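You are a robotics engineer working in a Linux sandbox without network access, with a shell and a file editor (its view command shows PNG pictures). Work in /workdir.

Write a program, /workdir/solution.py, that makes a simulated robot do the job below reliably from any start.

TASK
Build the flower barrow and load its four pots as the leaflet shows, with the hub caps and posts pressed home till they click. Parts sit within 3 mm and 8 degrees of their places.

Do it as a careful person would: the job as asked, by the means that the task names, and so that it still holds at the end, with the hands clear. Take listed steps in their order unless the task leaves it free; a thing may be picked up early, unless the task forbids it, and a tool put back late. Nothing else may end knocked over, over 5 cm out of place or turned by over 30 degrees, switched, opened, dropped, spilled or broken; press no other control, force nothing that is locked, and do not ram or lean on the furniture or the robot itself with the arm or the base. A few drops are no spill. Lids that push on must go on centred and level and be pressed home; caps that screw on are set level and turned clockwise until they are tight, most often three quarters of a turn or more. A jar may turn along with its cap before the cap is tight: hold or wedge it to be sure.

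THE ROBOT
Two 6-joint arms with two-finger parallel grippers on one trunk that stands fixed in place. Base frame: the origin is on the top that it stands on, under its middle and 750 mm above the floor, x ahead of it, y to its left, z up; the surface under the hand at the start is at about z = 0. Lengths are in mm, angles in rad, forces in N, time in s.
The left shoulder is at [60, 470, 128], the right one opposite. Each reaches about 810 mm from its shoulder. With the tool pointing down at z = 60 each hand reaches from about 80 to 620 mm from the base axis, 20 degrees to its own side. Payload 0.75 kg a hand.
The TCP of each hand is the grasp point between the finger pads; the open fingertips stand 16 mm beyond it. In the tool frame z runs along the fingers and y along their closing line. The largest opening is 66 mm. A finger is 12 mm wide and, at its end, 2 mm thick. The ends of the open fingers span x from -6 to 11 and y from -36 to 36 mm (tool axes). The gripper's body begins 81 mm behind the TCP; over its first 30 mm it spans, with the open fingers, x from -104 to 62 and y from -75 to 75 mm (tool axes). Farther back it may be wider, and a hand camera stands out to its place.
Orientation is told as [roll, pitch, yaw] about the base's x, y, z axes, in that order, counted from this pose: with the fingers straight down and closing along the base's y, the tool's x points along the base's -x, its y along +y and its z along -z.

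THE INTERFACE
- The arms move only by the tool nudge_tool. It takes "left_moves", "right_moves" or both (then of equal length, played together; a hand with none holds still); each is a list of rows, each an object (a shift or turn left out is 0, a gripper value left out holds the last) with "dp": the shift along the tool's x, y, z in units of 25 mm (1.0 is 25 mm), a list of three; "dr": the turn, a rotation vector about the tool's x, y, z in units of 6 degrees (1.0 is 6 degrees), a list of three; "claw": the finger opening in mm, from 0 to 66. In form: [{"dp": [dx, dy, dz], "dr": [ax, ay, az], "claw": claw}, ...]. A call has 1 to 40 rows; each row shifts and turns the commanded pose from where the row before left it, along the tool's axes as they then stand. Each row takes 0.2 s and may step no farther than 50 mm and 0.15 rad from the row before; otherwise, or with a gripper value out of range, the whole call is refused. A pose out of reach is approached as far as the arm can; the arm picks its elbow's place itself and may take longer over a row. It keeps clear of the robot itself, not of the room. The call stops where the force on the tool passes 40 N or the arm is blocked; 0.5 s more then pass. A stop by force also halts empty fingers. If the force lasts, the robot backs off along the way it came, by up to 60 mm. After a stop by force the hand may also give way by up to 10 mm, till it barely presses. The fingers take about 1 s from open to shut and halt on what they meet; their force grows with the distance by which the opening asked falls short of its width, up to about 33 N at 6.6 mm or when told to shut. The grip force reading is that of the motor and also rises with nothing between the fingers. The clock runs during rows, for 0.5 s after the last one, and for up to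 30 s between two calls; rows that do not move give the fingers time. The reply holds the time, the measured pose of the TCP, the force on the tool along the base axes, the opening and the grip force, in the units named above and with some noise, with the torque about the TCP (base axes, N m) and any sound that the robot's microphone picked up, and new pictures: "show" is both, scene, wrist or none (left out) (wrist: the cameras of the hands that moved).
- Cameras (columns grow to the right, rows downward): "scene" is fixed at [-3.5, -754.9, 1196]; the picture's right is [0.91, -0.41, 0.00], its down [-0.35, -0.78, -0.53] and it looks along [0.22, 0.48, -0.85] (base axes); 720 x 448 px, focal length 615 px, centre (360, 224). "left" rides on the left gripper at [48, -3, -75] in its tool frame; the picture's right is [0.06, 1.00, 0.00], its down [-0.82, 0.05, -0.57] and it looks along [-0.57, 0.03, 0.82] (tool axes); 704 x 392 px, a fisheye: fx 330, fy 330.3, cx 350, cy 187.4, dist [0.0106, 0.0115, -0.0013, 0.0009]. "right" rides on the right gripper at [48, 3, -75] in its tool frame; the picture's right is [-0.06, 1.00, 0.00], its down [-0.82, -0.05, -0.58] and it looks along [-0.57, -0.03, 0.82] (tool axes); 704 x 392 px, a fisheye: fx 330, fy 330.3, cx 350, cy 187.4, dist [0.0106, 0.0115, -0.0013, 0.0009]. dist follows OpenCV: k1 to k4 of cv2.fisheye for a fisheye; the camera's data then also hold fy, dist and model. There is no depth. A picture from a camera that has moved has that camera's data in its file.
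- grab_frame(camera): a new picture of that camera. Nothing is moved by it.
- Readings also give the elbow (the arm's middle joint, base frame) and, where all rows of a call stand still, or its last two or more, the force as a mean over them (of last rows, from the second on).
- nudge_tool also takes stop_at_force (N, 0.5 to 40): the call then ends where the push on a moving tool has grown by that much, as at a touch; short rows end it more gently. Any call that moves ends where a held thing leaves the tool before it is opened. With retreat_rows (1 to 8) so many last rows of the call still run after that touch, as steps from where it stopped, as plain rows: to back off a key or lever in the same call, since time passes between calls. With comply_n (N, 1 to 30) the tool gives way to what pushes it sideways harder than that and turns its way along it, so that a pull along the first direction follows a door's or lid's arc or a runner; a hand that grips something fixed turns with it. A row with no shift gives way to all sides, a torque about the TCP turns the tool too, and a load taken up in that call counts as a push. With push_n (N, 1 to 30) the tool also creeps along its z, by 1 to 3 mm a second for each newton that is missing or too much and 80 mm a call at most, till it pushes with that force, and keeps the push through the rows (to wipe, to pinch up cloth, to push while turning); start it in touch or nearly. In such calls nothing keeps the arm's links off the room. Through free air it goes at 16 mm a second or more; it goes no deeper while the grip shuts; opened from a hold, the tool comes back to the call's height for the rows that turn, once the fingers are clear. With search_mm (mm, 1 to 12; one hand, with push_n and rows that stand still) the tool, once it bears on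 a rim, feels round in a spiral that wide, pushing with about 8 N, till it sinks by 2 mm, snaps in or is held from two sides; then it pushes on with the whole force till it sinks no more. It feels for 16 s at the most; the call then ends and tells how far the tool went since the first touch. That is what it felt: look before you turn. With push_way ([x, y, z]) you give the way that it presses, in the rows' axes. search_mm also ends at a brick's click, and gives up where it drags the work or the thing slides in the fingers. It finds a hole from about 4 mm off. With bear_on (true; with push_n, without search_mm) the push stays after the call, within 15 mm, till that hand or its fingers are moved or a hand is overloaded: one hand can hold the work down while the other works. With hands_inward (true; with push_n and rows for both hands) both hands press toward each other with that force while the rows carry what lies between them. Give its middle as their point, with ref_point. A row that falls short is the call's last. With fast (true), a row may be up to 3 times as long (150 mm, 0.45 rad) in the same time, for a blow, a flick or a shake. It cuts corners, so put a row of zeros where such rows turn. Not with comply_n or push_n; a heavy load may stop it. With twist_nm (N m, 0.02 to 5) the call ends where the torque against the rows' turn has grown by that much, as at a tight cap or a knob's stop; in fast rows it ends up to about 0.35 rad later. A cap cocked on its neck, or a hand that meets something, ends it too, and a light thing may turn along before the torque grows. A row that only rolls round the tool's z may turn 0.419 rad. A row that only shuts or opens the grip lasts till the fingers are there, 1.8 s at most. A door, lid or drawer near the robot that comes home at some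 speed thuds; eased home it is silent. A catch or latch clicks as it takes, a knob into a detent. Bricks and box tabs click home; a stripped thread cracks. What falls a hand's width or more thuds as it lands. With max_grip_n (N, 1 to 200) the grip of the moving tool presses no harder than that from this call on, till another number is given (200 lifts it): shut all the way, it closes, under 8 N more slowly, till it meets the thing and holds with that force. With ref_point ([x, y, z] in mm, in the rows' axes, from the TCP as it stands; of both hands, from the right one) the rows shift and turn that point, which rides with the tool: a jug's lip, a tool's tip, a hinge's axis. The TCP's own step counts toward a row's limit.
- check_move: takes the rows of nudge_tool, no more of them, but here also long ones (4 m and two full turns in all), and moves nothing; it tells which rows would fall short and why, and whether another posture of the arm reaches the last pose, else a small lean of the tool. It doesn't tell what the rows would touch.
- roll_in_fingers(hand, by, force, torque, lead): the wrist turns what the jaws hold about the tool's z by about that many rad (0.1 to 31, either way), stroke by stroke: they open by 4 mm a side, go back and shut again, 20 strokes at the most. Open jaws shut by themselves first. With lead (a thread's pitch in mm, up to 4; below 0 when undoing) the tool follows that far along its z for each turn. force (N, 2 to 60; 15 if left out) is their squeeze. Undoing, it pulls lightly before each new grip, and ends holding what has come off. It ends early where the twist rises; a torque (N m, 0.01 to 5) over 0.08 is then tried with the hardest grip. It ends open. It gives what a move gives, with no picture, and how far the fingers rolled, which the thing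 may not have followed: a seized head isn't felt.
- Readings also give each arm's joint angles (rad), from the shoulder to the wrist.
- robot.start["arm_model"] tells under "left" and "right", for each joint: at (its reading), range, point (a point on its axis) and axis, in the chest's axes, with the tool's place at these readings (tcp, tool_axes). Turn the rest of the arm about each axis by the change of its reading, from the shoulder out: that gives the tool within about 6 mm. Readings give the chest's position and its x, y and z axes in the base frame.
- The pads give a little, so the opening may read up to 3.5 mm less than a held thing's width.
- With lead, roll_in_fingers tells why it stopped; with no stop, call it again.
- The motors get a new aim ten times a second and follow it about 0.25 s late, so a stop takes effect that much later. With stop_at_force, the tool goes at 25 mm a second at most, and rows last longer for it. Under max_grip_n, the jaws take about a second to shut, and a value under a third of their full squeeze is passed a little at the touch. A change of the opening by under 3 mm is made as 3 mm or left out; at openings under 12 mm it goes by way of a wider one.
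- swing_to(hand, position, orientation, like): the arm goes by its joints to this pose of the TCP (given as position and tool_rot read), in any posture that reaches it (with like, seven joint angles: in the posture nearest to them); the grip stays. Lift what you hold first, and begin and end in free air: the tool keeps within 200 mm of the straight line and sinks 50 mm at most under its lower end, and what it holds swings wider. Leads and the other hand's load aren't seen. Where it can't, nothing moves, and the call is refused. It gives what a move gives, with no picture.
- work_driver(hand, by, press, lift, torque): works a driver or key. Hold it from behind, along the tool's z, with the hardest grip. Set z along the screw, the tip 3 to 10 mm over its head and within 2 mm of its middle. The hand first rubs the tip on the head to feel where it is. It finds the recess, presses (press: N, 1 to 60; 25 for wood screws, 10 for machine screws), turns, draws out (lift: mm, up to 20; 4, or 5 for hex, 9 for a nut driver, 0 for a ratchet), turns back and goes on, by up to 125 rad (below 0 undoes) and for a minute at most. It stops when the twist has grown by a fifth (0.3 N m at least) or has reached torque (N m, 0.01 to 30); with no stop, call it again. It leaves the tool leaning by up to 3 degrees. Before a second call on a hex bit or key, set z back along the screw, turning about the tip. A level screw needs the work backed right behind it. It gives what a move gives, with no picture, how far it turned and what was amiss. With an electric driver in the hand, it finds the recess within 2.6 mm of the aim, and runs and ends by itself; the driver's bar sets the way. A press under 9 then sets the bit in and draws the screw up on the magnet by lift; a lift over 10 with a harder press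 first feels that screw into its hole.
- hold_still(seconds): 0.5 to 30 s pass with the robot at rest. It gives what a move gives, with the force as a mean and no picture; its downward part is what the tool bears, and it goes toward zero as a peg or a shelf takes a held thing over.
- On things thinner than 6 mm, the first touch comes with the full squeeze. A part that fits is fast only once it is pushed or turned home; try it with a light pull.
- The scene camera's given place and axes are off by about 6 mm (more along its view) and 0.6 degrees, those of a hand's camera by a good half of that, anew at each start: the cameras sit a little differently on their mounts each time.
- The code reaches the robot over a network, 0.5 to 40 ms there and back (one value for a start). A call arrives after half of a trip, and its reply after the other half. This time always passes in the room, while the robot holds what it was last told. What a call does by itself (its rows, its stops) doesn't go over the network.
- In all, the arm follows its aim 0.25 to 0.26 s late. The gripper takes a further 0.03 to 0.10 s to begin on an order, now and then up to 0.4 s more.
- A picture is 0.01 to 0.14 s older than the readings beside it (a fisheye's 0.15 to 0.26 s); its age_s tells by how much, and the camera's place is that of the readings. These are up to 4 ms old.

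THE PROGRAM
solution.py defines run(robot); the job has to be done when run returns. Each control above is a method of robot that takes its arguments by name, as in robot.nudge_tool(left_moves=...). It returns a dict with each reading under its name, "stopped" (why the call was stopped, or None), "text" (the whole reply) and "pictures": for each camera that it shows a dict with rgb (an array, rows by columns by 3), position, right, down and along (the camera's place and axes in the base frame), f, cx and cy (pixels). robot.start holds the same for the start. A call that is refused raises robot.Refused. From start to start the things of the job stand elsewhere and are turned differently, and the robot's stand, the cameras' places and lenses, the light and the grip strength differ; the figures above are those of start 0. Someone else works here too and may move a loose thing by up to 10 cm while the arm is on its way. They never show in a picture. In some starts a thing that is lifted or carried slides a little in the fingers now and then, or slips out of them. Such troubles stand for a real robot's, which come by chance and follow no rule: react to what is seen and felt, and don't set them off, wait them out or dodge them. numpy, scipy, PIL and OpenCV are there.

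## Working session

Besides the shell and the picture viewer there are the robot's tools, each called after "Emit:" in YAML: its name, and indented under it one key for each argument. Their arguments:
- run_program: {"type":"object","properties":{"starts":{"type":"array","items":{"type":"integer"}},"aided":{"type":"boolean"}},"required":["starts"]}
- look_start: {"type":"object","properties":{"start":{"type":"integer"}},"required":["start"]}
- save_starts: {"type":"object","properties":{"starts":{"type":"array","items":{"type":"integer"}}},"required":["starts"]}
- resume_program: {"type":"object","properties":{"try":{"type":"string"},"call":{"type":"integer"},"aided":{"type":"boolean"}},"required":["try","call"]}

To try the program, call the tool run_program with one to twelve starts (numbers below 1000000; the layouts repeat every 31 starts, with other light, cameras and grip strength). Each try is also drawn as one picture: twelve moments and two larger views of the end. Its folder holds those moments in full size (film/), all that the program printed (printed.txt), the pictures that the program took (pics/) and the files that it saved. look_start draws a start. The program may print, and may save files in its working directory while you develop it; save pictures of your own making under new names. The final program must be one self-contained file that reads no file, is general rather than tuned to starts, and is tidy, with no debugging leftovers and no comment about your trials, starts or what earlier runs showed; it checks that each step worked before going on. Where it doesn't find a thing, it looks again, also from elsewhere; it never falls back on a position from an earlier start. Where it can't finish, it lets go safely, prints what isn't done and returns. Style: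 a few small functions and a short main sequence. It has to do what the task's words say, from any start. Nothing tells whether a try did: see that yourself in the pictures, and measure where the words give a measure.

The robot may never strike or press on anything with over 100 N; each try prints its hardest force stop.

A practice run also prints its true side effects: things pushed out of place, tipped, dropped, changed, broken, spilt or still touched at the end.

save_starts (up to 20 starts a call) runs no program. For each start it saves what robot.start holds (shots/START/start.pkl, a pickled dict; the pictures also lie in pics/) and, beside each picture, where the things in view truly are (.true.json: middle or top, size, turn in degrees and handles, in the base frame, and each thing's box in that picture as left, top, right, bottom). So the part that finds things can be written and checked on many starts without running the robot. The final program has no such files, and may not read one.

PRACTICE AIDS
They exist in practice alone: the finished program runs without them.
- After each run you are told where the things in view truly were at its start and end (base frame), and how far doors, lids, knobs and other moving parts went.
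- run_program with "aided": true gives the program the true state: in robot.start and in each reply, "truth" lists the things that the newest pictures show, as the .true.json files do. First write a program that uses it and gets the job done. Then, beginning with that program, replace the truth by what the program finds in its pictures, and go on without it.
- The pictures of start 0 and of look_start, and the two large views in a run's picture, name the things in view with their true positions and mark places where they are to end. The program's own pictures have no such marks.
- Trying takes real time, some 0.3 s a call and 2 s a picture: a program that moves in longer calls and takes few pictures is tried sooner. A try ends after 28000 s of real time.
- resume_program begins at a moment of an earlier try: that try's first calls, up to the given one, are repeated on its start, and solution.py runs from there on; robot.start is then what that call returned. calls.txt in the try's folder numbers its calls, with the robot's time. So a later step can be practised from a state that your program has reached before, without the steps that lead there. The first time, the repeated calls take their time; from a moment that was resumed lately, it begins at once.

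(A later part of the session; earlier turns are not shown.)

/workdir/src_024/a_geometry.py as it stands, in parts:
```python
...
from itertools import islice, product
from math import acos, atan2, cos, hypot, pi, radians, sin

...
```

```bash
cd /workdir; cat src/fb_finding.py
```

```text
# ---------------------------------------------------------------- finding

def on_table(x, y):
    """Whether a thing may lie here."""
    reach = np.hypot(x - 60, abs(y) - 470)
    return (abs(x - 285) < 345) & (abs(y + 75) < 515) & (reach > 80) & (reach < 675) & (np.hypot(x, y) > 30)


TABLE = np.array([(x, y, 10.0) for x in range(-30, 620, 30) for y in range(-560, 440, 30)
                  if 105 < hypot(x - 60, abs(y) - 470) < 640 and hypot(x, y) > 55])

FLOORS = {"block": (85, 100, 20), "body": (120, 40, 54)}


def leaflet_portrait(dice):
    """Points on the leaflet's white face, on its drawings and on the table before it; by colour."""
    def face(y, up):
        return np.c_[135 / 297 * up, y, 265 / 297 * up]

    across, up = dice.uniform((-210, 0), (210, 1), (150, 2)).T
    drawings = np.repeat([(100, 48), (-93, 50), (155, 128), (52, 128), (-45, 128), (-150, 128)], 10, axis=0)
    return {PRINT: face(across, 297 * up ** 1.5), WOOD: np.c_[-4 - 25 * up, across, 0 * up][:50],
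            INK: face(*(drawings + dice.normal(0, 6, drawings.shape)).T)}


def portrait(things, rest, dice):
    """Points on top of these things, with the first at rest, and on the table round them; by colour."""
    shape = Shape()
    for thing in things:
        shape.include(thing.kind.shape, rest @ inverse(things[0].pose) @ thing.pose)
    balls, eye = shape.balls, 5000 * Z
    spots = dice.uniform((balls[:, :3] - balls[:, 3:]).min(0) - 8, (balls[:, :3] + balls[:, 3:]).max(0) + 8, (9000, 3))
    rays = unit(spots * [1, 1, 0] - eye)
    (depth, colours), (wider, _), margin = shape.cast(eye, rays), shape.cast(eye, rays, 2), 5 + balls[:, 3].max() / 20
    around = shape.cast(eye, rays, margin)[0] + margin
    colours[np.isinf(wider) & np.isfinite(around)] = WOOD
    points = eye + rays * np.where(colours == WOOD, around, depth)[:, None]
    return {colour: dice.choice(points[colours == colour], 4 + int((colours == colour).sum() ** 0.5)) for colour in set(colours) - {0, PLAIN}}


def evidence(cell, view, things, colours):
    """For each colour a map of where it shows unexplained, of where it could, and of how far the sight is free."""
    height, width = view.rgb.shape[:2]
    pixels = np.dstack(np.meshgrid(np.arange(1.5, width, 4), np.arange(1.5, height, 4))).reshape(-1, 2)
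    depth, known = cell.cover(view, things).cast(view.pose[:3, 3], view.rays(pixels), 1.5)
    depth = np.minimum(depth, 2000) * view.shows(pixels, 6)
    depth, known = (cv2.resize(m.reshape(height // 4, -1).astype(np.float32), (width, height), interpolation=cv2.INTER_NEAREST) for m in (depth, known))
    maps = {}
    for colour in colours:
        tint = view.tints[PALE if colour == WOOD and WHITE not in colours and PRINT not in colours else colour]
        tint = cv2.dilate(tint, np.ones((3, 3))) / np.float32(255)
        telling = np.maximum(tint * (colour in (MOSS, PINK, PURPLE, GREEN, BLUE)), 1 - view.tints[DARK] / np.float32(255))
        telling *= (known == 0) if colour == WOOD else (known != colour) & (known != PRINT)
        maps[colour] = cv2.merge([telling * (2 * tint - 1), telling, depth])
    return maps


def placed(places, points):
    """The points, for each (x, y, heading)."""
    c, s = np.cos(places[:, 2:]), np.sin(places[:, 2:])
    x, y, z = points.T
    return np.dstack([places[:, :1] + c * x - s * y, places[:, 1:2] + s * x + c * y, 0 * c + z])


def likeness(views, maps, looks, places):
    """How well the pictures bear out a portrait at each of these places, from -1 to 1."""
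    scores = []
    for colour, points in looks.items():
        points, total = placed(places, points), 0
        for view, its_maps in zip(views, maps):
            read = sample(its_maps[colour], view.project(points))
            total += (read[..., :2] * (read[..., 2:] > norm(points - view.pose[:3, 3])[..., None] - 3)).mean(1) / len(views)
        scores.append(1.3 * total[:, 0] / (total[:, 1] + 0.3))
    return np.where(on_table(*places.T[:2]), 0.75 * np.average(scores, 0, [len(points) for points in looks.values()]) + 0.25 * np.min(scores, 0), -1)


def seeds(views, maps, looks, dice):
    """Places (x, y, heading) that put a point of a portrait on a pixel of its colour."""
    places = [np.zeros((1, 3))]
    for (view, its_maps), colour in product(zip(views, maps), set(looks) - {WOOD, PALE}):
        pixels = np.argwhere((its_maps[colour][..., 0] > 0.3) & (its_maps[colour][..., 2] > 150))[:, ::-1]
        pixels = dice.permutation(pixels)[:6000]
        points, rays, eye = dice.choice(looks[colour], len(pixels)), view.rays(pixels), view.pose[:3, 3]
        spots = eye + rays * ((points[:, 2] - eye[2]) / np.minimum(rays[:, 2], -0.01))[:, None]
        angles = dice.uniform(-pi, pi, len(pixels))
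        middles = spots[:, :2] @ [1, 1j] - points[:, :2] @ [1, 1j] * np.exp(1j * angles)
        found = np.c_[middles.real, middles.imag, angles]
        places.append(found[on_table(middles.real, middles.imag)][:1200 // len(views)])
    return np.vstack(places)


def likely_places(views, maps, looks, dice):
    """The few places, best first, where a portrait suits the pictures: (likeness, pose)."""
    size = max(norm(points[:, :2]).max() for points in looks.values())
    places = seeds(views, maps, looks, dice)
    for jitter in np.array([0.2, 0.12, 0.08, 0.05, 0.03, 0.02, 0.01, 0]) * (size + 15):
        scores, best = likeness(views, maps, looks, places), []
        left = np.argsort(-scores)[:400]
        while len(left) and len(best) < 6 + jitter * 150 / (size + 15):
            best.append(left[0])
            gaps = places[left] - places[left[0]]
            left = left[norm(gaps[:, :2]) + size * abs(np.sin(gaps[:, 2] / 2)) > max(8, jitter)]
        places, scores = places[best], scores[best]
        steps = dice.standard_t(2, (len(best), 500 // len(best), 3)) * [jitter, jitter, jitter / size] / 2
        steps[:, 1, 2], steps[:, :2, :2], steps[:, 0, 2] = pi, 0, 0
        found, places = places, (places[:, None] + steps).reshape(-1, 3)
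    return [(score, shift(x, y) @ turn("z", angle)) for score, (x, y, angle) in zip(scores, found)]


def floor_under(cell, place):
    """The height of what a small thing would lie on here."""
    tops = [top for name, (*half, top) in FLOORS.items() if (abs(apply(inverse(cell[name].pose), place[:3, 3])[:2]) < half).all()]
    return max(tops, default=0)


def guesses(cell, view, thing):
    """Where a lost thing may be, by this view: (likeness, carrier, pose on it). At first all things stand upright."""
    group, kind = [thing] + [t for t in cell.riders(thing) if t is not thing and not t.lost], thing.kind
    found, known = [(0.8, *home) for home in thing.homes], [parent.pose @ local for parent, local in thing.homes]
    fallen = cell.ready and thing.name not in FLOORS
    floors = [0] + [top for *_, top in FLOORS.values()] * (fallen and kind is not AWNING)
    for rest, floor in product(kind.rests + kind.falls if fallen else kind.rests[:1], floors):
        odds, rest = (1 if rest is kind.rests[0] else 0.8) * (0.8 if floor else 1), shift(z=floor) @ rest
        looks = portrait(group, rest, cell.dice)
        for score, place in likely_places([view], [evidence(cell, view, group, looks)], looks, cell.dice)[:3]:
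            new = all(apart(place @ rest, pose) > 15 for pose in known) and all(apart(place @ rest, pose) > kind.size for pose in thing.decoys)
            if score > 0.25 and new and floor in (0, floor_under(cell, place)):
                found += [(score * odds, None, place @ s @ rest) for s in (EITHER_WAY if kind is BODY else UPRIGHT)]
    return found


def leeway(cell, thing):
    """How far a fit may move a thing that is sought."""
    return SEATED if thing.parent else LYING if cell.ready else ROUGH


def detect(cell, views, thing, within=2000):
    """Puts a thing where its colours and edges suit these views best; gives the share of its edges that are seen there."""
    best, last = (0.2, 0, thing.parent, thing.local), thing.pose
    for view in views:
        for score, thing.parent, thing.local in guesses(cell, view, thing):
            if apart(thing.pose, last) < within:
                fit = search(cell, view, thing, leeway(cell, thing))
                thing.put(fit.pose, thing.parent)
                merit = score * fit.quality * fit.count ** 0.1 * (fit.count >= 14)
                best = max(best, (merit, fit.quality, thing.parent, thing.local), key=first)
    _, quality, thing.parent, thing.local = best
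    return quality


def still_there(cell, view, thing):
    """Tells whether a thing is plainly seen about where it was last."""
    fit = search(cell, view, thing, leeway(cell, thing))
    if fit.quality > 0.72 and fit.count > 50:
        thing.put(fit.pose, thing.parent)
        return True
    return False


def postures(thing):
    """The other ways in which a loose thing may lie at its place."""
    points, kind = apply(thing.pose, thing.kind.shape.points), thing.kind
    middle = apply(thing.pose, (0, 0, kind.shape.points[:, 2].mean() if kind is not BODY else 0))
    place = shift(*middle[:2], points[:, 2].min()) @ turn("z", heading(thing.pose))
    return [place @ s @ rest for s, rest in product(ROUND[::3] if kind.size < 60 else EITHER_WAY, kind.rests + kind.falls)]


def borne_out(cell, views, thing, pose):
    """Fits a loose thing, from this pose, to each view in turn; gives (balance of its edges, their share seen, pose)."""
    fits, thing.local = [], pose
    for view in views:
        fits.append(sight(cell, view, thing, LYING, 8 * (thing.kind.size > 60)))
    return sum(fit.balance for fit in fits), np.median([fit.quality for fit in fits]), thing.local


def leaning(cell, views, thing):
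    """The pose at which the lines of sight to a thing, fitted freely in each view, cross."""
    fits, points = [(view, search(cell, view, thing, ASKEW, 20)) for view in views], thing.kind.balls[::3, :3]

    def misfit(six):
        moved = apply(thing.pose @ twist(six), points)
        errors = [(view.project(moved) - view.project(apply(fit.pose, points))).ravel() * fit.quality ** 3 for view, fit in fits]
        return np.concatenate(errors + [six / 10])

    return thing.pose @ twist(least_squares(misfit, np.zeros(6), loss="soft_l1").x)


def examine(cell, thing):
    """Finds out how a loose thing lies, by close looks from several sides; gives the share of its edges seen in them."""
    near = (135 + thing.kind.size / 3, 190 + thing.kind.size / 2)
    views = [look_at(cell, [thing], cell.free_arms, near, s[:3, 0]).look() for s in ROUND[:12:4 if thing.kind is BODY else 3]]
    best = max((borne_out(cell, views, thing, pose) for pose in [thing.pose] + postures(thing)), key=first)
    if thing.kind.size > 55 and thing.name not in FLOORS:
        thing.local = best[2]
        balance, *askew = borne_out(cell, views, thing, leaning(cell, views, thing))
        best = max(best, (balance - 15 - abs(balance) / 5, *askew), key=first)
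    _, quality, thing.local = best
    return quality


def find(cell, views, thing):
    """Seeks a lost thing in these views and, in doubt, takes a closer look."""
    if thing.kind is LEAFLET:
        looks = leaflet_portrait(cell.dice)
        score, place = likely_places(views, [evidence(cell, view, [thing], looks) for view in views], looks, cell.dice)[0]
        thing.local, thing.lost = (place, False) if score > 0.14 else (thing.local, True)
        return
    last = thing.parent, thing.local
    quality = 1 if still_there(cell, views[-1], thing) else detect(cell, views, thing) * 0.99
    if 0 < quality < (1 if cell.ready and thing.parent is None else 0.72):
        seemed = thing.pose
        quality = detect(cell, [look_at(cell, [thing], cell.free_arms, (190, 330)).look()], thing, 100 + thing.kind.size / 2)
        if quality and cell.ready and thing.parent is None:
            quality = examine(cell, thing)
        thing.decoys += [seemed] * (cell.ready and quality < 0.5 and thing.parent is None)
    thing.lost = quality < 0.5
    if thing.lost and cell.ready:
        thing.parent, thing.local = last


def in_sight(view, cover):
    """How well a view shows each spot of the table, from 0 to 1."""
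    eye = view.pose[:3, 3]
    depth, rays = norm(TABLE - eye), unit(TABLE - eye)
    shown = view.shows(view.project(TABLE), 22) & (cover.cast(eye, rays, 5)[0] > depth)
    return shown * np.clip((-rays[:, 2] - 0.55) / 0.15, 0, 1) * np.clip((660 - depth) / 100, 0, 1)


def look_round(cell, odds):
    """Takes a picture of those spots of the table that have the best odds."""
    ways = []
    for arm in cell.free_arms:
        scenery = cell.scenery().include(arm.mate.hand_shape(arm.mate.joints))
        for tool in viewpoints(cell, arm, cell.dice.choice(TABLE, 250, p=odds / odds.sum()), (300, 450), (-35, 20)):
            ways.append((odds @ in_sight(*imagined(arm, tool, scenery)) / (1 + norm(arm.backward(tool) - arm.joints) / 20), arm, tool))
    if not ways:
        raise Trouble("no hand can get a look at the table")
    _, arm, tool = max(ways, key=first)
    cell.travel(arm, tool)
    return arm.look()


def survey(cell, things, least=1):
    """Looks over the table, first around where these things were, till all of them are found."""
    odds, views = 0.01 + sum(np.exp(-norm(TABLE - thing.pose[:3, 3]) / 50) for thing in things), []
    for thing in things:
        thing.lost, thing.decoys = True, []
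    while any(thing.lost for thing in things):
        if len(views) == 16:
            raise Trouble(f"the {next(thing.name for thing in things if thing.lost)} can't be found")
        views.append(look_round(cell, odds))
        odds = odds * (1 - 0.9 * in_sight(views[-1], cell.cover(views[-1])))
        for thing in things * (len(views) >= least):
            if thing.lost:
                find(cell, views if len(views) == least or thing.kind is LEAFLET else views[-1:], thing)
```

```bash
cd /workdir; cat src/fa_seeing.py; cat src/e_things.py
```

```text
# ---------------------------------------------------------------- looking

ROUGH = (12, 12, 2, 1, 1, 6)
ASKEW = (12, 12, 12, 15, 15, 10)
LYING = (10, 10, 0.1, 0.03, 0.03, 8)
LOOSE = (6, 6, 1.5, 0.6, 0.6, 4)
SHOVED = (6, 6, 1, 0.1, 0.1, 4)
NUDGED = (2, 2, 0.7, 0.15, 0.15, 1)
SEATED = (2, 2, 2, 3, 3, 3)
HELD = (1.5, 0.4, 1.5, 1.5, 4, 1)
END_ON = (0.1, 0.4, 0.1, 1.5, 0.1, 1)
SIDE_ON = (5, 0.2, 2, 0.5, 4, 0.2)
WATCHED = (4, 4, 3, 0.6, 0.6, 0.6)
WATCHED_BASE = (6, 6, 4, 0.6, 0.6, 4)


def calibrate_mount(arm):
    """Finds where the camera truly sits, from the open fingers in its picture."""
    view = arm.look()
    fit = Fit(view, fingers_shape(arm.width), arm.pose, (6, 6, 6, 0.2, 0.2, 0.2), Shape(), (30, 22, 16, 12, 8, 5, 3, 2, 2))
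    arm.mount = inverse(fit.pose) @ view.pose


def vantage(target, distance, course, tilt, side):
    """The tool's pose from which the camera has a target in the free part of its picture."""
    facing = shift(*target) @ spin("z", course) @ spin("y", -tilt) @ spin("x", side)
    return facing @ DOWN @ shift(0.34 * distance - 48, 0, 75 - 0.94 * distance)


def viewpoints(cell, arm, targets, distances, tilts, clearance=35):
    """Random tool poses, within reach and clear of everything, that look at these targets."""
    room, hand = cell.room(arm), cell.laden_hand(arm)
    for target in targets:
        tool = vantage(target, *cell.dice.uniform(*zip(distances, (-180, 180), tilts, (-18, 18))))
        joints = arm.backward(tool)
        if comfort(joints) > 0.12 and foot_gap(tool) > 20 and room.gap(arm.balls(joints, hand)) > clearance:
            yield tool


def imagined(arm, tool, scenery):
    """The camera as it would be with the tool at this pose, and all that would block its sight."""
    lens = copy(arm.view)
    lens.pose = tool @ arm.mount
    return lens, copy(scenery).include(fingers_shape(arm.width), tool)


def look_at(cell, things, arms, distances=(150, 280), across=None, clearance=25):
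    """Goes to where one of these hands sees the most of all these things, best along the way across; gives that hand."""
    middle, ways = np.mean([apply(t.pose, t.kind.balls[:, :3].mean(0)) for t in things if t.kind is not BODY or len(things) == 1], 0), []
    for arm in arms:
        sceneries = [cell.scenery([thing]).include(arm.mate.hand_shape(arm.mate.joints)) for thing in things]
        for tool in islice(viewpoints(cell, arm, [middle] * 600, distances, (-55, 35), clearance), 25):
            merit = 1 if across is None else (across @ unit((tool @ arm.mount)[:3, 3] - middle)) ** 2
            for thing, scenery in zip(things, sceneries):
                lens, cover = imagined(arm, tool, scenery)
                merit *= len(Edges(lens, thing.kind.shape, thing.pose, cover).points) ** (1 if thing is things[0] else 0.5)
            ways.append((merit / (1 + norm(arm.backward(tool) - arm.joints) / 10), arm, tool))
    if not ways:
        raise Trouble(f"no hand can get a look at the {things[0].name}")
    _, arm, tool = max(ways, key=first)
    cell.travel(arm, tool)
    return arm


def best_fit(view, shape, guess, spread, cover, starts, axes):
    """Fits a shape near the guess and, while that isn't clearly right, from these ever wider groups of starts."""
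    def fit(start, reaches):
        return Fit(view, shape, start, spread, cover, reaches, axes)

    merit = attrgetter("merit")
    best = max(fit(guess, (3, 2)), fit(guess, (8, 5, 3, 2)), key=merit)
    for enough, group in zip((0.7, 0.55), starts):
        if best.quality < enough and not best.hidden:
            wide = fit(max((fit(guess @ axes @ start @ inverse(axes), (12, 8, 5, 3)) for start in group), key=merit).pose, (3, 2))
            best = wide if wide.merit > 1.3 * best.merit else best
    return best


def search(cell, view, thing, spread, doubt=0):
    """The best fit of a thing that may be this far from where it is expected; the spread is in level axes."""
    pace = 0.05 * apart(view.pose, thing.pose)
    steps = np.arange(-(doubt // pace), doubt // pace + 1) * pace
    starts = [[shift(x, y) @ spin("z", a) for x, y, a in product(steps, steps, turns)] for turns in ((0,), (-6, 6)) if doubt]
    axes = inverse(thing.pose) @ shift(*thing.pose[:3, 3])
    shape, cover = cell.figure(thing), cell.cover(view, cell.riders(thing))
    best = best_fit(view, shape, thing.pose, spread, cover, starts, axes)
    for side in SIDES * (shape.period > 0 and thing.parent is None):
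        while (beside := Fit(view, shape, best.pose @ shift(side * shape.period), spread, cover, (3, 2), axes)).merit > 1.05 * best.merit:
            best = beside
    return best


def sight(cell, view, thing, spread, doubt=0, alone=False):
    """Corrects where a thing stands, along with what carries it unless alone; gives the fit."""
    fit = search(cell, view, thing, spread, doubt)
    if fit.good:
        moved = thing if alone else thing.root
        moved.put(fit.pose @ inverse(thing.pose) @ moved.pose, moved.parent)
    return fit


def sight_load(cell, view, part, spread=HELD, slides=(4, 9)):
    """Corrects how a part lies in the fingers, where it may have slid and turned; gives the fit."""
    starts = [[shift(x, 0, z) @ spin("y", a) for x, z, a in product((-far, 0, far), (-far, 0, far), np.arange(-1, 1.1, 4 / far) * far * 3)]
              for far in slides]
    fit = best_fit(view, part.kind.shape, part.pose, spread, cell.cover(view, [part]), starts, inverse(part.local) @ shift(*PINCH))
    if fit.good:
        part.put(fit.pose, part.parent)
    return fit


def slopes_of(image):
    """How steeply an image changes along its rows and along its columns."""
    return np.dstack([norm(np.atleast_3d(cv2.Sobel(image, cv2.CV_32F, *way))) for way in ((1, 0), (0, 1))])


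def sight_rail(cell, view, rail):
    """Corrects the pose of a rail, seen from the side, by its even face and sharp outline; tells whether it was seen."""
    eye = apply(inverse(rail.pose), view.pose[:3, 3])
    x, z = np.meshgrid(np.arange(-112, 112.1, 0.5), np.arange(-22, 38.1, 0.5))
    spots = np.dstack([x, np.full_like(x, 2.6 * np.sign(eye[1])), z])
    rays, depth = unit(spots - eye).reshape(-1, 3), norm(spots - eye)
    hit = rail.kind.shape.cast(eye, rays)[0].reshape(x.shape)
    hidden = cell.cover(view, [rail]).cast(view.pose[:3, 3], rays @ rail.pose[:3, :3].T, 1)[0].reshape(x.shape) < depth
    shown = (view.shows(view.project(apply(rail.pose, spots))) & ~hidden)[..., None]
    face, whole = (cv2.GaussianBlur(np.float32(mask), (0, 0), 1.2) for mask in (abs(hit - depth) < 2.5, np.isfinite(hit)))
    outline = (slopes_of(face) / 2 + slopes_of(whole)) * shown * np.where((z < 3) | (abs(x) > 83), 2, 1)[..., None]
    even, found = (face > 0.95)[..., None] * shown, []
    pattern = np.float32(outline / (outline.sum((0, 1)) + 300) - even / (2 * even.sum() + 600))[20:-20, 36:-36]
    for tilt in np.arange(-12, 12.1, 0.5):
        pose = rail.pose @ spin("y", tilt)
        edges = np.tanh(slopes_of(np.log(sample(view.rgb, view.project(apply(pose, spots))) + 20)) / 0.6)
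        _, score, _, (i, j) = cv2.minMaxLoc(cv2.matchTemplate(edges, pattern, cv2.TM_CCORR))
        found.append((score, pose @ shift(i / 2 - 18, 0, j / 2 - 10)))
    score, pose = max(found, key=first)
    if score > 0.45:
        rail.put(pose, rail.parent)
    return score > 0.45


def solve_offsets(cell, sightings):
    """Finds the joint offsets, and the body's place, that best explain how the body was seen; gives the misfit."""
    body = cell["body"]

    def place(x):
        return shift(x[12], x[13]) @ body.pose @ turn("z", x[14] / 100)

    def misfit(x):
        offsets, back = dict(zip(cell.arms, x[:12].reshape(2, 6) / 100)), inverse(place(x))
        errors = [untwist(back @ arm.forward(raw + offsets[arm]) @ arm.mount @ seen) * [1.4, 1.4, 1.4, 130, 200, 250]
                  for arm, raw, seen in sightings]
        return np.concatenate(errors + [x[:12] / np.tile([2.5, 1.2, 1.2, 4, 3, 4], 2)])

    best = least_squares(misfit, np.concatenate([arm.offsets * 100 for arm in cell.arms] + [np.zeros(3)]), loss="soft_l1")
    cell.left.offsets, cell.right.offsets = best.x[:12].reshape(2, 6) / 100
    body.local = place(best.x)
    return abs(best.fun).max()


def calibrate_joints(cell):
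    """Each hand looks at the body from several sides; the readings are corrected till the views agree."""
    body, sightings, misfit = cell["body"], [], 99
    body.ground()
    for arm in cell.arms:
        tools = viewpoints(cell, arm, [apply(body.pose, (0, 0, 50))] * 600, (235, 320), (-35, 35), 25)
        choice, visited, seen = list(map(arm.backward, tools)), [arm.joints], 0
        while seen < 6 and len(visited) < min(seen + 6, len(choice)):
            visited.append(max(choice, key=lambda q: norm((q - visited) * [1, 1, 1, 1.5, 1, 0.5]).min()))
            cell.travel(arm, arm.forward(visited[-1]))
            view = arm.look()
            fit = search(cell, view, body, (30, 30, 12, 3, 3, 5), 30 if seen < 2 else 15)
            if fit.quality > 0.6 and fit.count > 100:
                sightings.append((arm, arm.raw, inverse(view.pose) @ fit.pose))
                misfit, seen = solve_offsets(cell, sightings), seen + 1
        cell.park(arm)
        if seen < 4 or misfit > 12:
            raise Trouble(f"the {arm.name} hand's views of the body don't agree")


# ---------------------------------------------------------------- the things

UPRIGHT = [np.eye(4)]
ROUND = [spin("z", a) for a in range(0, 360, 15)]
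EITHER_WAY = ROUND[::12]
LEANS = (0, 12, -12, 24, -24)
FLAT, OVER = spin("x", 90), spin("x", 180)


class Kind:
    """What parts of one sort have in common.

    bulk: rough boxes (x, y and z ranges) or upright cylinders (radius, z range) to keep clear of
    grips: the ways to hold it, as (tool pose in its axes, width there, drawback)
    spins: the turns that leave it looking the same
    rests: the tilts at which it can be laid down, and falls: others at which a fall may leave it
    pegs: the points that must meet their holes, and depth: how far these go in
    play: how much wider than the part the fingers open to take it
    snaps: whether it clicks home
    """

    def __init__(self, shape, bulk, grips=(), spins=EITHER_WAY, rests=(), falls=(), pegs=(), depth=0, play=14, snaps=False):
        self.shape, self.grips, self.spins = shape, grips, spins
        self.rests, self.falls = ([lying(shape, tilt) for tilt in tilts] for tilts in (rests, falls))
        self.pegs, self.depth, self.play, self.snaps = np.array(pegs, float), depth, play, snaps
        self.bulk, skin = [], Shape(11)
        for *across, zs in bulk:
            ranges = np.array([*across, zs] if len(across) == 2 else [(-across[0], across[0])] * 2 + [zs], float)
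            self.bulk.append((shift(*ranges.mean(1)), np.diff(ranges).ravel() / 2, len(across) == 1))
            if len(across) == 2:
                skin.box(*ranges)
            else:
                for z in np.linspace(*zs, 2 + (zs[1] - zs[0]) // 15):
                    skin.ring(z * Z, Z, across[0])
        self.balls = np.c_[skin.points, np.zeros(len(skin.points))]
        self.size = np.ptp(skin.points, axis=0).max() if bulk else 0


def lying(shape, tilt):
    """The pose of a shape that is tilted about its x and lies on the table, over the origin."""
    _, y, z = apply(spin("x", tilt), shape.points).T
    return shift(0, -(y.min() + y.max()) / 2 * (tilt > 0), -z.min()) @ spin("x", tilt)


def grips(pinch, width, tilts, drawback=0, axes=np.eye(4)):
    """Grips at a point, the first tilt being the best."""
    return [(axes @ grip(pinch, tilt), width, drawback + abs(tilt - tilts[0]) / 5) for tilt in tilts]


def side_grips(width, *heights):
    """Grips from above on a round part that lies on its side."""
    return [way for z in heights for way in grips((0, 0, z), width, (90, -90, 68, -68, 112, -112), 40)]


def flat_grips(width, y, z, *xs):
    """Grips across a plate that lies on either face, toward either end."""
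    return [way for x, i, k, tilt in product(xs, SIDES, SIDES, (0, 22, -22))
            for way in grips((i * x, k * y, z + abs(tilt) / 14), width, (tilt,), 15 + abs(tilt), spin("x", 90 * k))]


def awning_grips():
    """Grips across the awning: to set it on its posts, to take it over in the air, and for when it lies on its back."""
    tops = [grips((x, 0, 6.5 + abs(tilt) / 10), 59, (tilt,), abs(x) / 3 + abs(tilt) / 5) for x, tilt in product((0, 45, -45, 85, -85), LEANS)]
    backs = [grips((x, 0, -6), 59, (45, -45, 15, -15), 35, OVER) for x in (45, -45, 85, -85)]
    return sum(tops + backs, grips((0, 0, 9), 59, (45, -45), 35))


def pot_kind(clay, flowers):
    return Kind(pot_shape(clay, flowers), [(21.5, (0, 36)), (15, (36, 50))], grips((0, 0, 30), 42.5, LEANS + (35, -35)) + side_grips(42.5, 30),
                ROUND, rests=(0, 71), pegs=[(0, 0, 0)], depth=9)


BODY = Kind(body_shape(), [((-120, 120), (-40, 40), (0, 54)), ((-63, -47), (-69, 69), (22, 38)), ((120, 162), (-32, 32), (44, 53))],
            grips((0, 0, 53.5), 20, LEANS, 0, spin("z", 90)) + grips((0, 0, 53.5), 20, LEANS, 0, spin("z", -90)), UPRIGHT, rests=(0,), play=20)
BLOCK = Kind(block_shape(), [((-85, 85), (-100, 100), (0, 18))], rests=(0,))
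WHEEL = Kind(wheel_shape(), [(29, (-4, 4))], grips((0, 0, 20), 8, (0,), 0, FLAT) + grips((0, 0, 3.5), 58, (50, 45), 10),
             ROUND + [OVER @ s for s in ROUND], rests=(0,), falls=(90,), pegs=[(0, 0, 0)], depth=16)
CAP = Kind(cap_shape(), [(9, (0, 16))], grips((0, 0, 11.5), 18, (54, 50, 46)) + grips((0, 0, 9), 18, LEANS + (35, -35), 5)
           + grips((0, 0, -6), 18, (45, -45), 30, OVER) + side_grips(18, 7),
           ROUND, rests=(0, 90), falls=(133, 180), pegs=[(0, 0, 0)], depth=8, play=18, snaps=True)
POTS = {"white pot": pot_kind(PALE, PINK), "blue pot": pot_kind(BLUE, YELLOW),
        "yellow pot": pot_kind(YELLOW, PURPLE), "purple pot": pot_kind(PURPLE, PALE)}
RAIL = Kind(rail_shape(), [((-85, 85), (-3, 3), (-8, 25))],
            [way for x in (0, 50, -50) for way in grips((x, 0, 18), 6, (0, -8, 8), abs(x) / 8)] + flat_grips(24.5, 12, 2, 43.6, 6.2),
            rests=(90,), falls=(0,), pegs=[(65, 0, -8), (-65, 0, -8)], depth=8)
POST = Kind(post_shape(), [(6, (-8, 116))], grips((0, 0, 66), 12, LEANS) + grips((-2, 0, 66), 12, (45,), 28)
            + grips((2, 0, 66), 12, (-45,), 12) + side_grips(12, 54, 22, 84),
            ROUND, rests=(90,), pegs=[(0, 0, -8)], depth=8, play=18, snaps=True)
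AWNING = Kind(awning_shape(), [((-122, 122), (-30, 30), (0, 23))], awning_grips(),
              rests=(0, 180), pegs=[(108, 0, 11), (-108, 0, 11)], depth=11)
SIGN = Kind(sign_shape(), [((-35, 35), (-2, 2), (-9, 24))],
            [way for x in (0, 16, -16) for way in grips((x, 0, 15), 4, LEANS, abs(x) / 4)] + flat_grips(24, 12, 3, 24),
            rests=(90,), falls=(0,), pegs=[(10, 0, -9), (-10, 0, -9)], depth=9)
LEAFLET = Kind(leaflet_shape(), [((15 * i, 193), (-213, 213), (0, 29 * i + 29)) for i in range(9)])
STAND = Kind(Shape(), [(48, (0, 110)), ((-250, 15), (-28, 28), (0, 600))])
FOOT = Kind(Shape(), [(104, (0, 18)), (74, (0, 85)), (62, (0, 170)), ((-200, -60), (-52, 52), (0, 65))])
UNSEEN = Kind(Shape(), [((-100, 700), (-650, 650), (0, 140)), ((440, 700), (-340, 340), (0, 200)), ((475, 700), (-340, 340), (0, 265))])
BARROW = Kind(Shape(), [((-122, 122), (-40, 40), (0, 170)), ((-84, -26), (-78, 78), (0, 59)), ((120, 162), (-32, 32), (0, 53))])

ON_TABLE = {"body": BODY, "block": BLOCK, "awning": AWNING, "leaflet": LEAFLET, **POTS, "cap 1": CAP, "cap 2": CAP}
ON_BLOCK = {"wheel 1": (WHEEL, shift(46, 78, 37) @ FLAT), "wheel 2": (WHEEL, shift(-40, 78, 37) @ FLAT),
            "rail 1": (RAIL, shift(0, -75, 20)), "rail 2": (RAIL, shift(0, -30, 20)),
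            "post 1": (POST, shift(0, 25, 20)), "post 2": (POST, shift(-55, 25, 20)), "sign": (SIGN, shift(52, 25, 20))}


class Thing:
    """A thing with its pose relative to what carries it: another thing, a hand or (None) the table.

    While it is lost, its pose is where it was last; its homes are the (carrier, pose) that it may have dropped into,
    and its decoys the poses at which it only seemed to lie.
    """

    def __init__(self, name, kind, local=np.eye(4), parent=None, lost=False):
        self.name, self.kind, self.local, self.parent, self.lost = name, kind, local, parent, lost
        self.homes, self.decoys = [(parent, local)] if parent else [], []

    @property
    def pose(self):
        return self.local if self.parent is None else self.parent.pose @ self.local

    @property
    def root(self):
        return self.parent.root if isinstance(self.parent, Thing) else self

    def put(self, pose, parent):
        self.local, self.parent = rigid(pose if parent is None else inverse(parent.pose) @ pose), parent

    def rides_on(self, carrier):
        return self is carrier or self.parent is carrier or isinstance(self.parent, Thing) and self.parent.rides_on(carrier)

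    def ground(self):
        """Takes out the small tilt and rise that sightings have given to the body or the block under it."""
        if self.root.kind in (BODY, BLOCK) and self.root.parent is None:
            self.root.local = level(self.root.local)


class Room:
    """What an arm has to keep clear of: the table, these things, and the balls that cover the other arm."""

    def __init__(self, things, others=np.zeros((0, 4))):
        bulk = [(thing.pose @ box, half, round_) for thing in things for box, half, round_ in thing.kind.bulk]
        self.frames = np.array([inverse(box)[:3] for box, _, _ in bulk]).reshape(-1, 3, 4)
        self.halves = np.array([half for _, half, _ in bulk]).reshape(-1, 3)
        self.rounds, self.others = np.array([round_ for _, _, round_ in bulk], bool), others

    def gap(self, balls, fine=False, table=True):
        """The least clearance; if fine, that of small balls counts for more, as fingertips may go near."""
        middle = balls[:, :3].mean(0)
        reach = norm(balls[:, :3] - middle).max() + 70
        near = norm(np.maximum(abs(self.frames @ np.append(middle, 1)) - self.halves, 0)) < reach
        gaps = balls[:, 2] if table else np.full(len(balls), 99.0)
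        if near.any():
            local = abs(self.frames[near, :, :3] @ balls[:, :3].T + self.frames[near, :, 3:])
            rounds = self.rounds[near]
            local[rounds, 0], local[rounds, 1] = np.hypot(local[rounds, 0], local[rounds, 1]), 0
            out = local - self.halves[near, :, None]
            gaps = np.minimum(gaps, (np.sqrt((np.maximum(out, 0) ** 2).sum(1)) + np.minimum(out.max(1), 0)).min(0))
        others = self.others[norm(self.others[:, :3] - middle) < reach + 55]
        if len(others):
            gaps = np.minimum(gaps, (cdist(balls[:, :3], others[:, :3]) - others[:, 3] - 6).min(1))
        gaps = gaps - balls[:, 3]
        return (gaps / np.clip(balls[:, 3] / 6, 0.25, 1)).min() if fine else gaps.min()

    def gap_to(self, thing, pose):
        return self.gap(move_balls(pose, thing.kind.balls), table=False)


class Cell:
    """The two arms and all that is known of the table; clicks has an entry for each push fit that was heard to go home."""

    def __init__(self, robot):
        self.clicks = []
        self.left, self.right = self.arms = Arm(robot, "left", self.clicks), Arm(robot, "right", self.clicks)
        self.left.mate, self.right.mate = self.right, self.left
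        self.things = [Thing(name, kind, shift(z=-999), lost=True) for name, kind in ON_TABLE.items()]
        self.things += [Thing(name, kind, slot, self["block"]) for name, (kind, slot) in ON_BLOCK.items()]
        self.things += [Thing("foot", FOOT, shift(*arm.shoulder[:2])) for arm in self.arms]
        self.things += [Thing("stand", STAND), Thing("unseen", UNSEEN)]
        self.dice, self.ready, self.done, self.handled = np.random.default_rng(0), False, [], self["body"]

    def __getitem__(self, name):
        return next(thing for thing in self.things if thing.name == name)

    def riders(self, carrier):
        return [thing for thing in self.things if thing.rides_on(carrier)]

    def load(self, arm):
        return next((thing for thing in self.things if thing.parent is arm), None)

    @property
    def free_arms(self):
        return [arm for arm in self.arms if not self.load(arm)] or self.arms

    def laden_hand(self, arm):
        back = inverse(arm.pose)
        return np.vstack([hand_balls(round(arm.width))] + [move_balls(back @ t.pose, t.kind.balls) for t in self.riders(arm)])

    def room(self, arm):
        return Room([t for t in self.things if not t.rides_on(arm)], arm.mate.filled([arm.mate.pose], arm.mate.width))

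    def standing(self, without=()):
        """The things that no hand holds."""
        return [t for t in self.things if t.root.parent is None and not any(map(t.rides_on, without))]

    def scenery(self, without=()):
        shape = Shape()
        for thing in self.things:
            if not (thing in without or thing.lost or thing.root.lost):
                shape.include(thing.kind.shape, thing.pose)
        return shape

    def figure(self, thing):
        """A thing's shape with what it carries. Fitted parts add edges, but wheels wobble and pickets are too much alike."""
        shape, fitted = copy(thing.kind.shape), [job.name for job in self.done if self[job.name].kind not in (WHEEL, RAIL)]
        for rider in self.riders(thing):
            if not (rider is thing or rider.lost):
                shape.include(rider.kind.shape, inverse(thing.pose) @ rider.pose, rider.name in fitted)
        return shape

    def cover(self, view, without=()):
        """Everything that may hide something in a view."""
        return self.scenery(without).include(view.hands)

    def route(self, arm, goal):
        """Joint angles that lead to the goal, clear of everything."""
        room, hand, start = self.room(arm), self.laden_hand(arm), arm.joints

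        def gap_at(joints):
            pose = arm.forward(joints)
            return pose, min(room.gap(arm.balls(joints, hand)), foot_gap(pose))

        def clear(joints, ends=(gap_at(start), gap_at(goal))):
            pose, gap = gap_at(joints)
            return gap > min(14, *(its_gap - 1.5 + 0.15 * apart(pose, end) for end, its_gap in ends))

        def passable(a, b):
            return all(map(clear, self.dice.permutation(between(arm, [a, b]))))

        if passable(start, goal):
            return between(arm, [start, goal])
        trees = [[start]], [[goal]]
        for attempt in range(600):
            mine, theirs = trees[attempt % 2], trees[1 - attempt % 2]
            if attempt < 10:
                way, corner = mine[0], raised(arm, mine[0][0], 110 + 50 * (attempt // 2))
            else:
                way = mine[self.dice.integers(len(mine))]
                corner = withdrawn(arm, way[-1], self.dice)
            if corner is not None and passable(way[-1], corner):
                mine.append(way + [corner])
                for other in sorted(theirs, key=lambda other: len(other) + norm(other[-1] - corner))[:5]:
                    if passable(corner, other[-1]):
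                        return between(arm, (mine[-1] + other[::-1])[::1 - 2 * (attempt % 2)])
        raise NoWay(f"the {arm.name} arm finds no clear way")

    def travel(self, arm, goal):
        joints = arm.backward(goal)
        if comfort(joints) < -0.05:
            raise Trouble(f"the {arm.name} arm can't reach its goal")
        arm.follow(self.route(arm, joints))

    def park(self, arm):
        rest = shift(250, -420 * arm.side, 290) @ DOWN
        if apart(arm.pose, rest) > 40:
            self.travel(arm, rest)

    def park_both(self):
        with suppress(NoWay):
            self.park(self.right)
        self.park(self.left)
        self.park(self.right)


def raised(arm, joints, height):
    """The joints with the tool lifted to this height, drawn in as far as the reach demands."""
    pose = arm.forward(joints)
    inward = unit((arm.shoulder - pose[:3, 3]) * [1, 1, 0])
    for draw in range(0, 160, 10):
        lifted = arm.backward(shift(*draw * inward + max(0, height - pose[2, 3]) * Z) @ pose)
        if height > pose[2, 3] and comfort(lifted) >= min(0, comfort(joints)) and abs(lifted - joints).max() < 1.6:
            return lifted
    return None


def withdrawn(arm, joints, dice):
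    """The joints after a random step, most often up, back along the tool or toward the shoulder."""
    pose = arm.forward(joints)
    ways = np.array([Z, -pose[:3, 2], unit((arm.shoulder - pose[:3, 3]) * [1, 1, 0]), unit(dice.normal(size=3))])
    moved = arm.backward(shift(*dice.random(4) ** 2 * 130 @ ways) @ pose)
    if moved is None or abs(moved - joints).max() > 1.6:
        return None
    return np.clip(moved + dice.normal(0, [0.1, 0, 0, 0.3, 0.3, 0.8]) * (dice.random() < 0.4), LOWEST, HIGHEST)


def between(arm, corners):
    """Short steps from corner to corner, with a pause at each."""
    path = []
    for a, b in zip(corners, corners[1:]):
        count = int(max(apart(arm.forward(a), arm.forward(b)) / 32, abs(b - a).max() / 0.125)) + 1
        path += [a + (b - a) * (i + 1) / count for i in range(count)] + [b]
    return path[:-1]
```

```bash
cd /workdir; sed -i 's/^from math import acos, atan2, cos, hypot, pi, radians, sin$/&\nfrom operator import attrgetter/' src/a_geometry.py; sh build.sh; cd dev; (time timeout 500 python dry.py 0 5) 2>&1 | tail -12 | cut -c1-200
```

```text
0 8/13s OK L:body ->(230,-10,-30) [-50,0/0] [dy 114] [0,0/38] [dy 46] R:cap1 ->(270,135,0) L:cap1 [-50,0/0] [dy 171] [-50,0/0] [dy 170] [dy 143] [-60,0/20] [88,0/20] [-60,0/20] [88,0/20] [-60,0/20] [8
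5 8/13s OK R:bluepot ->(420,-290,0) R:cap1 ->(195,-340,0) R:body ->(190,-50,-30) [0,0/38] [dy 144] R:wheel2 [0,0/38] [dy 57] R:cap1 ->(170,160,0) L:cap1 [-50,0/0] [dy 171] [-50,0/0] [dy 159] [dy 143] 

real	0m27.349s
user	0m27.162s
sys	0m0.116s
```

```bash
cd /workdir; cat src/i_main.py
```

```text
# ---------------------------------------------------------------- building

def do_job(cell, job):
    """Picks a part up, fits it while the other hand holds the barrow, and checks it."""
    fitting, part = Fitting(cell, job), cell[job.name]
    empty_hands(cell, part)
    cell.handled = part
    if fitting.lodged() and (fitting.clicked or not part.kind.snaps) and fitting.home():
        return
    lodged = fitting.lodged()
    way = plan_job(cell, job, lodged) or make_way(cell, job) or plan_job(cell, job, lodged := fitting.lodged())
    if way is None:
        raise Trouble(f"there is no way to fit the {job.name}")
    arm, helper = way.arm, way.arm.mate
    way.take(cell, part, lodged)
    if job.steady_at:
        if not lodged and clearance(helper.filled([cell["body"].pose @ way.steadying], OPEN), arm.filled([arm.pose], OPEN)) < 70:
            cell.park(arm)
        touch(cell, helper, way.steadying)
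        helper.push(-Z, job.weight, 12, bear_on=True)
    fitting.fit(lodged)
    if job.steady_at:
        helper.relax()
        withdraw(helper, 0)
    if not fitting.home(helper if part.kind is AWNING else arm):
        raise Trouble(f"the {job.name} isn't home")
    if job.steady_at:
        cell.park_both()


def press_posts(cell):
    """Presses on the awning's ridge, toward either end, till the posts that it has loosened have clicked home again."""
    body, awning = cell["body"], cell["awning"]
    for spot in RIDGE * 3:
        if awning.parent is body and len(cell.clicks) < PUSH_FITS:
            site = Site(body.pose, [thing for thing in cell.standing() if thing not in (body, awning)])
            ways = [(score, hold, arm) for arm in cell.arms for score, hold, _ in site.steadyings(arm, (spot,))]
            for _, hold, arm in sorted(ways, key=first)[-1:]:
                cell.park(arm.mate)
                touch(cell, arm, hold)
                press_till_click(cell, arm)
                withdraw(arm, 0)


def draw_back(cell):
    """Raises the hands and parks them; a part that has left the fingers counts as lost."""
    for arm in cell.arms:
        arm.relax()
    for arm in sorted(cell.arms, key=lambda arm: not cell.load(arm)):
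        load = cell.load(arm)
        if load:
            arm.set_claw(0)
        if load and arm.width < 0.5:
            load.put(level(load.pose), None)
            load.lost = True
        higher = arm.backward(backed_off(arm.pose))
        higher = higher if comfort(higher) > -0.05 else raised(arm, arm.joints, arm.pose[2, 3] + 45)
        if higher is not None and arm.pose[2, 3] < 250:
            arm.shunned.append(arm.joints)
            arm.follow(between(arm, [arm.joints, higher]), free=False)
        if not cell.load(arm):
            arm.set_claw(OPEN)
    cell.park_both()


def recover(cell):
    """After a trouble: draws the hands back, and finds the body and whatever else may have moved."""
    draw_back(cell)
    for arm in cell.arms:
        if cell.load(arm) and sight_load(cell, arm.look(), cell.load(arm)).quality < 0.4:
            shed(cell, arm)
            cell.park(arm)
    doubtful = [cell["body"], cell.handled, cell.handled.root]
    survey(cell, [t for t in cell.standing() if t in doubtful or t.lost and t.pose[2, 3] > -500])


def persist(cell, step):
    """Does a step; after a trouble it recovers and tries again."""
    for attempt in range(7):
        try:
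            if attempt:
                recover(cell)
            return step()
        except Trouble:
            if attempt == 6:
                raise


def get_ready(cell):
    """Calibrates the cameras and the joints, and finds everything on the table."""
    for arm in cell.arms:
        cell.park(arm)
        calibrate_mount(arm)
    survey(cell, [cell["body"]])
    persist(cell, lambda: calibrate_joints(cell))
    persist(cell, lambda: examine(cell, cell["body"]))
    persist(cell, lambda: survey(cell, [cell[name] for name in ON_TABLE], 5))
    cell.things.remove(cell["unseen"])
    cell.ready = True


def match_caps(cell):
    """Names the caps so that each lies toward the side of the barrow that it is for."""
    one, two = cell["cap 1"], cell["cap 2"]
    if (one.pose - two.pose)[:3, 3] @ cell["body"].pose[:3, 1] < 0:
        one.name, two.name = two.name, one.name


def build(cell):
    get_ready(cell)
    persist(cell, lambda: make_room(cell, JOBS))
    match_caps(cell)
    for job in JOBS:
        persist(cell, lambda: do_job(cell, job))
        cell.done.append(job)
        persist(cell, lambda: press_posts(cell))
        del cell.clicks[Fitting(cell, job).clicks:]
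        for arm in cell.arms:
            arm.shunned.clear()


def run(robot):
    cell = Cell(robot)
    try:
        build(cell)
    except Trouble as trouble:
        print(f"Gave up, as {trouble}. Not done: {', '.join(job.name for job in JOBS if job not in cell.done)}.")
    for step in draw_back, empty_hands, draw_back:
        with suppress(Trouble):
            step(cell)
```

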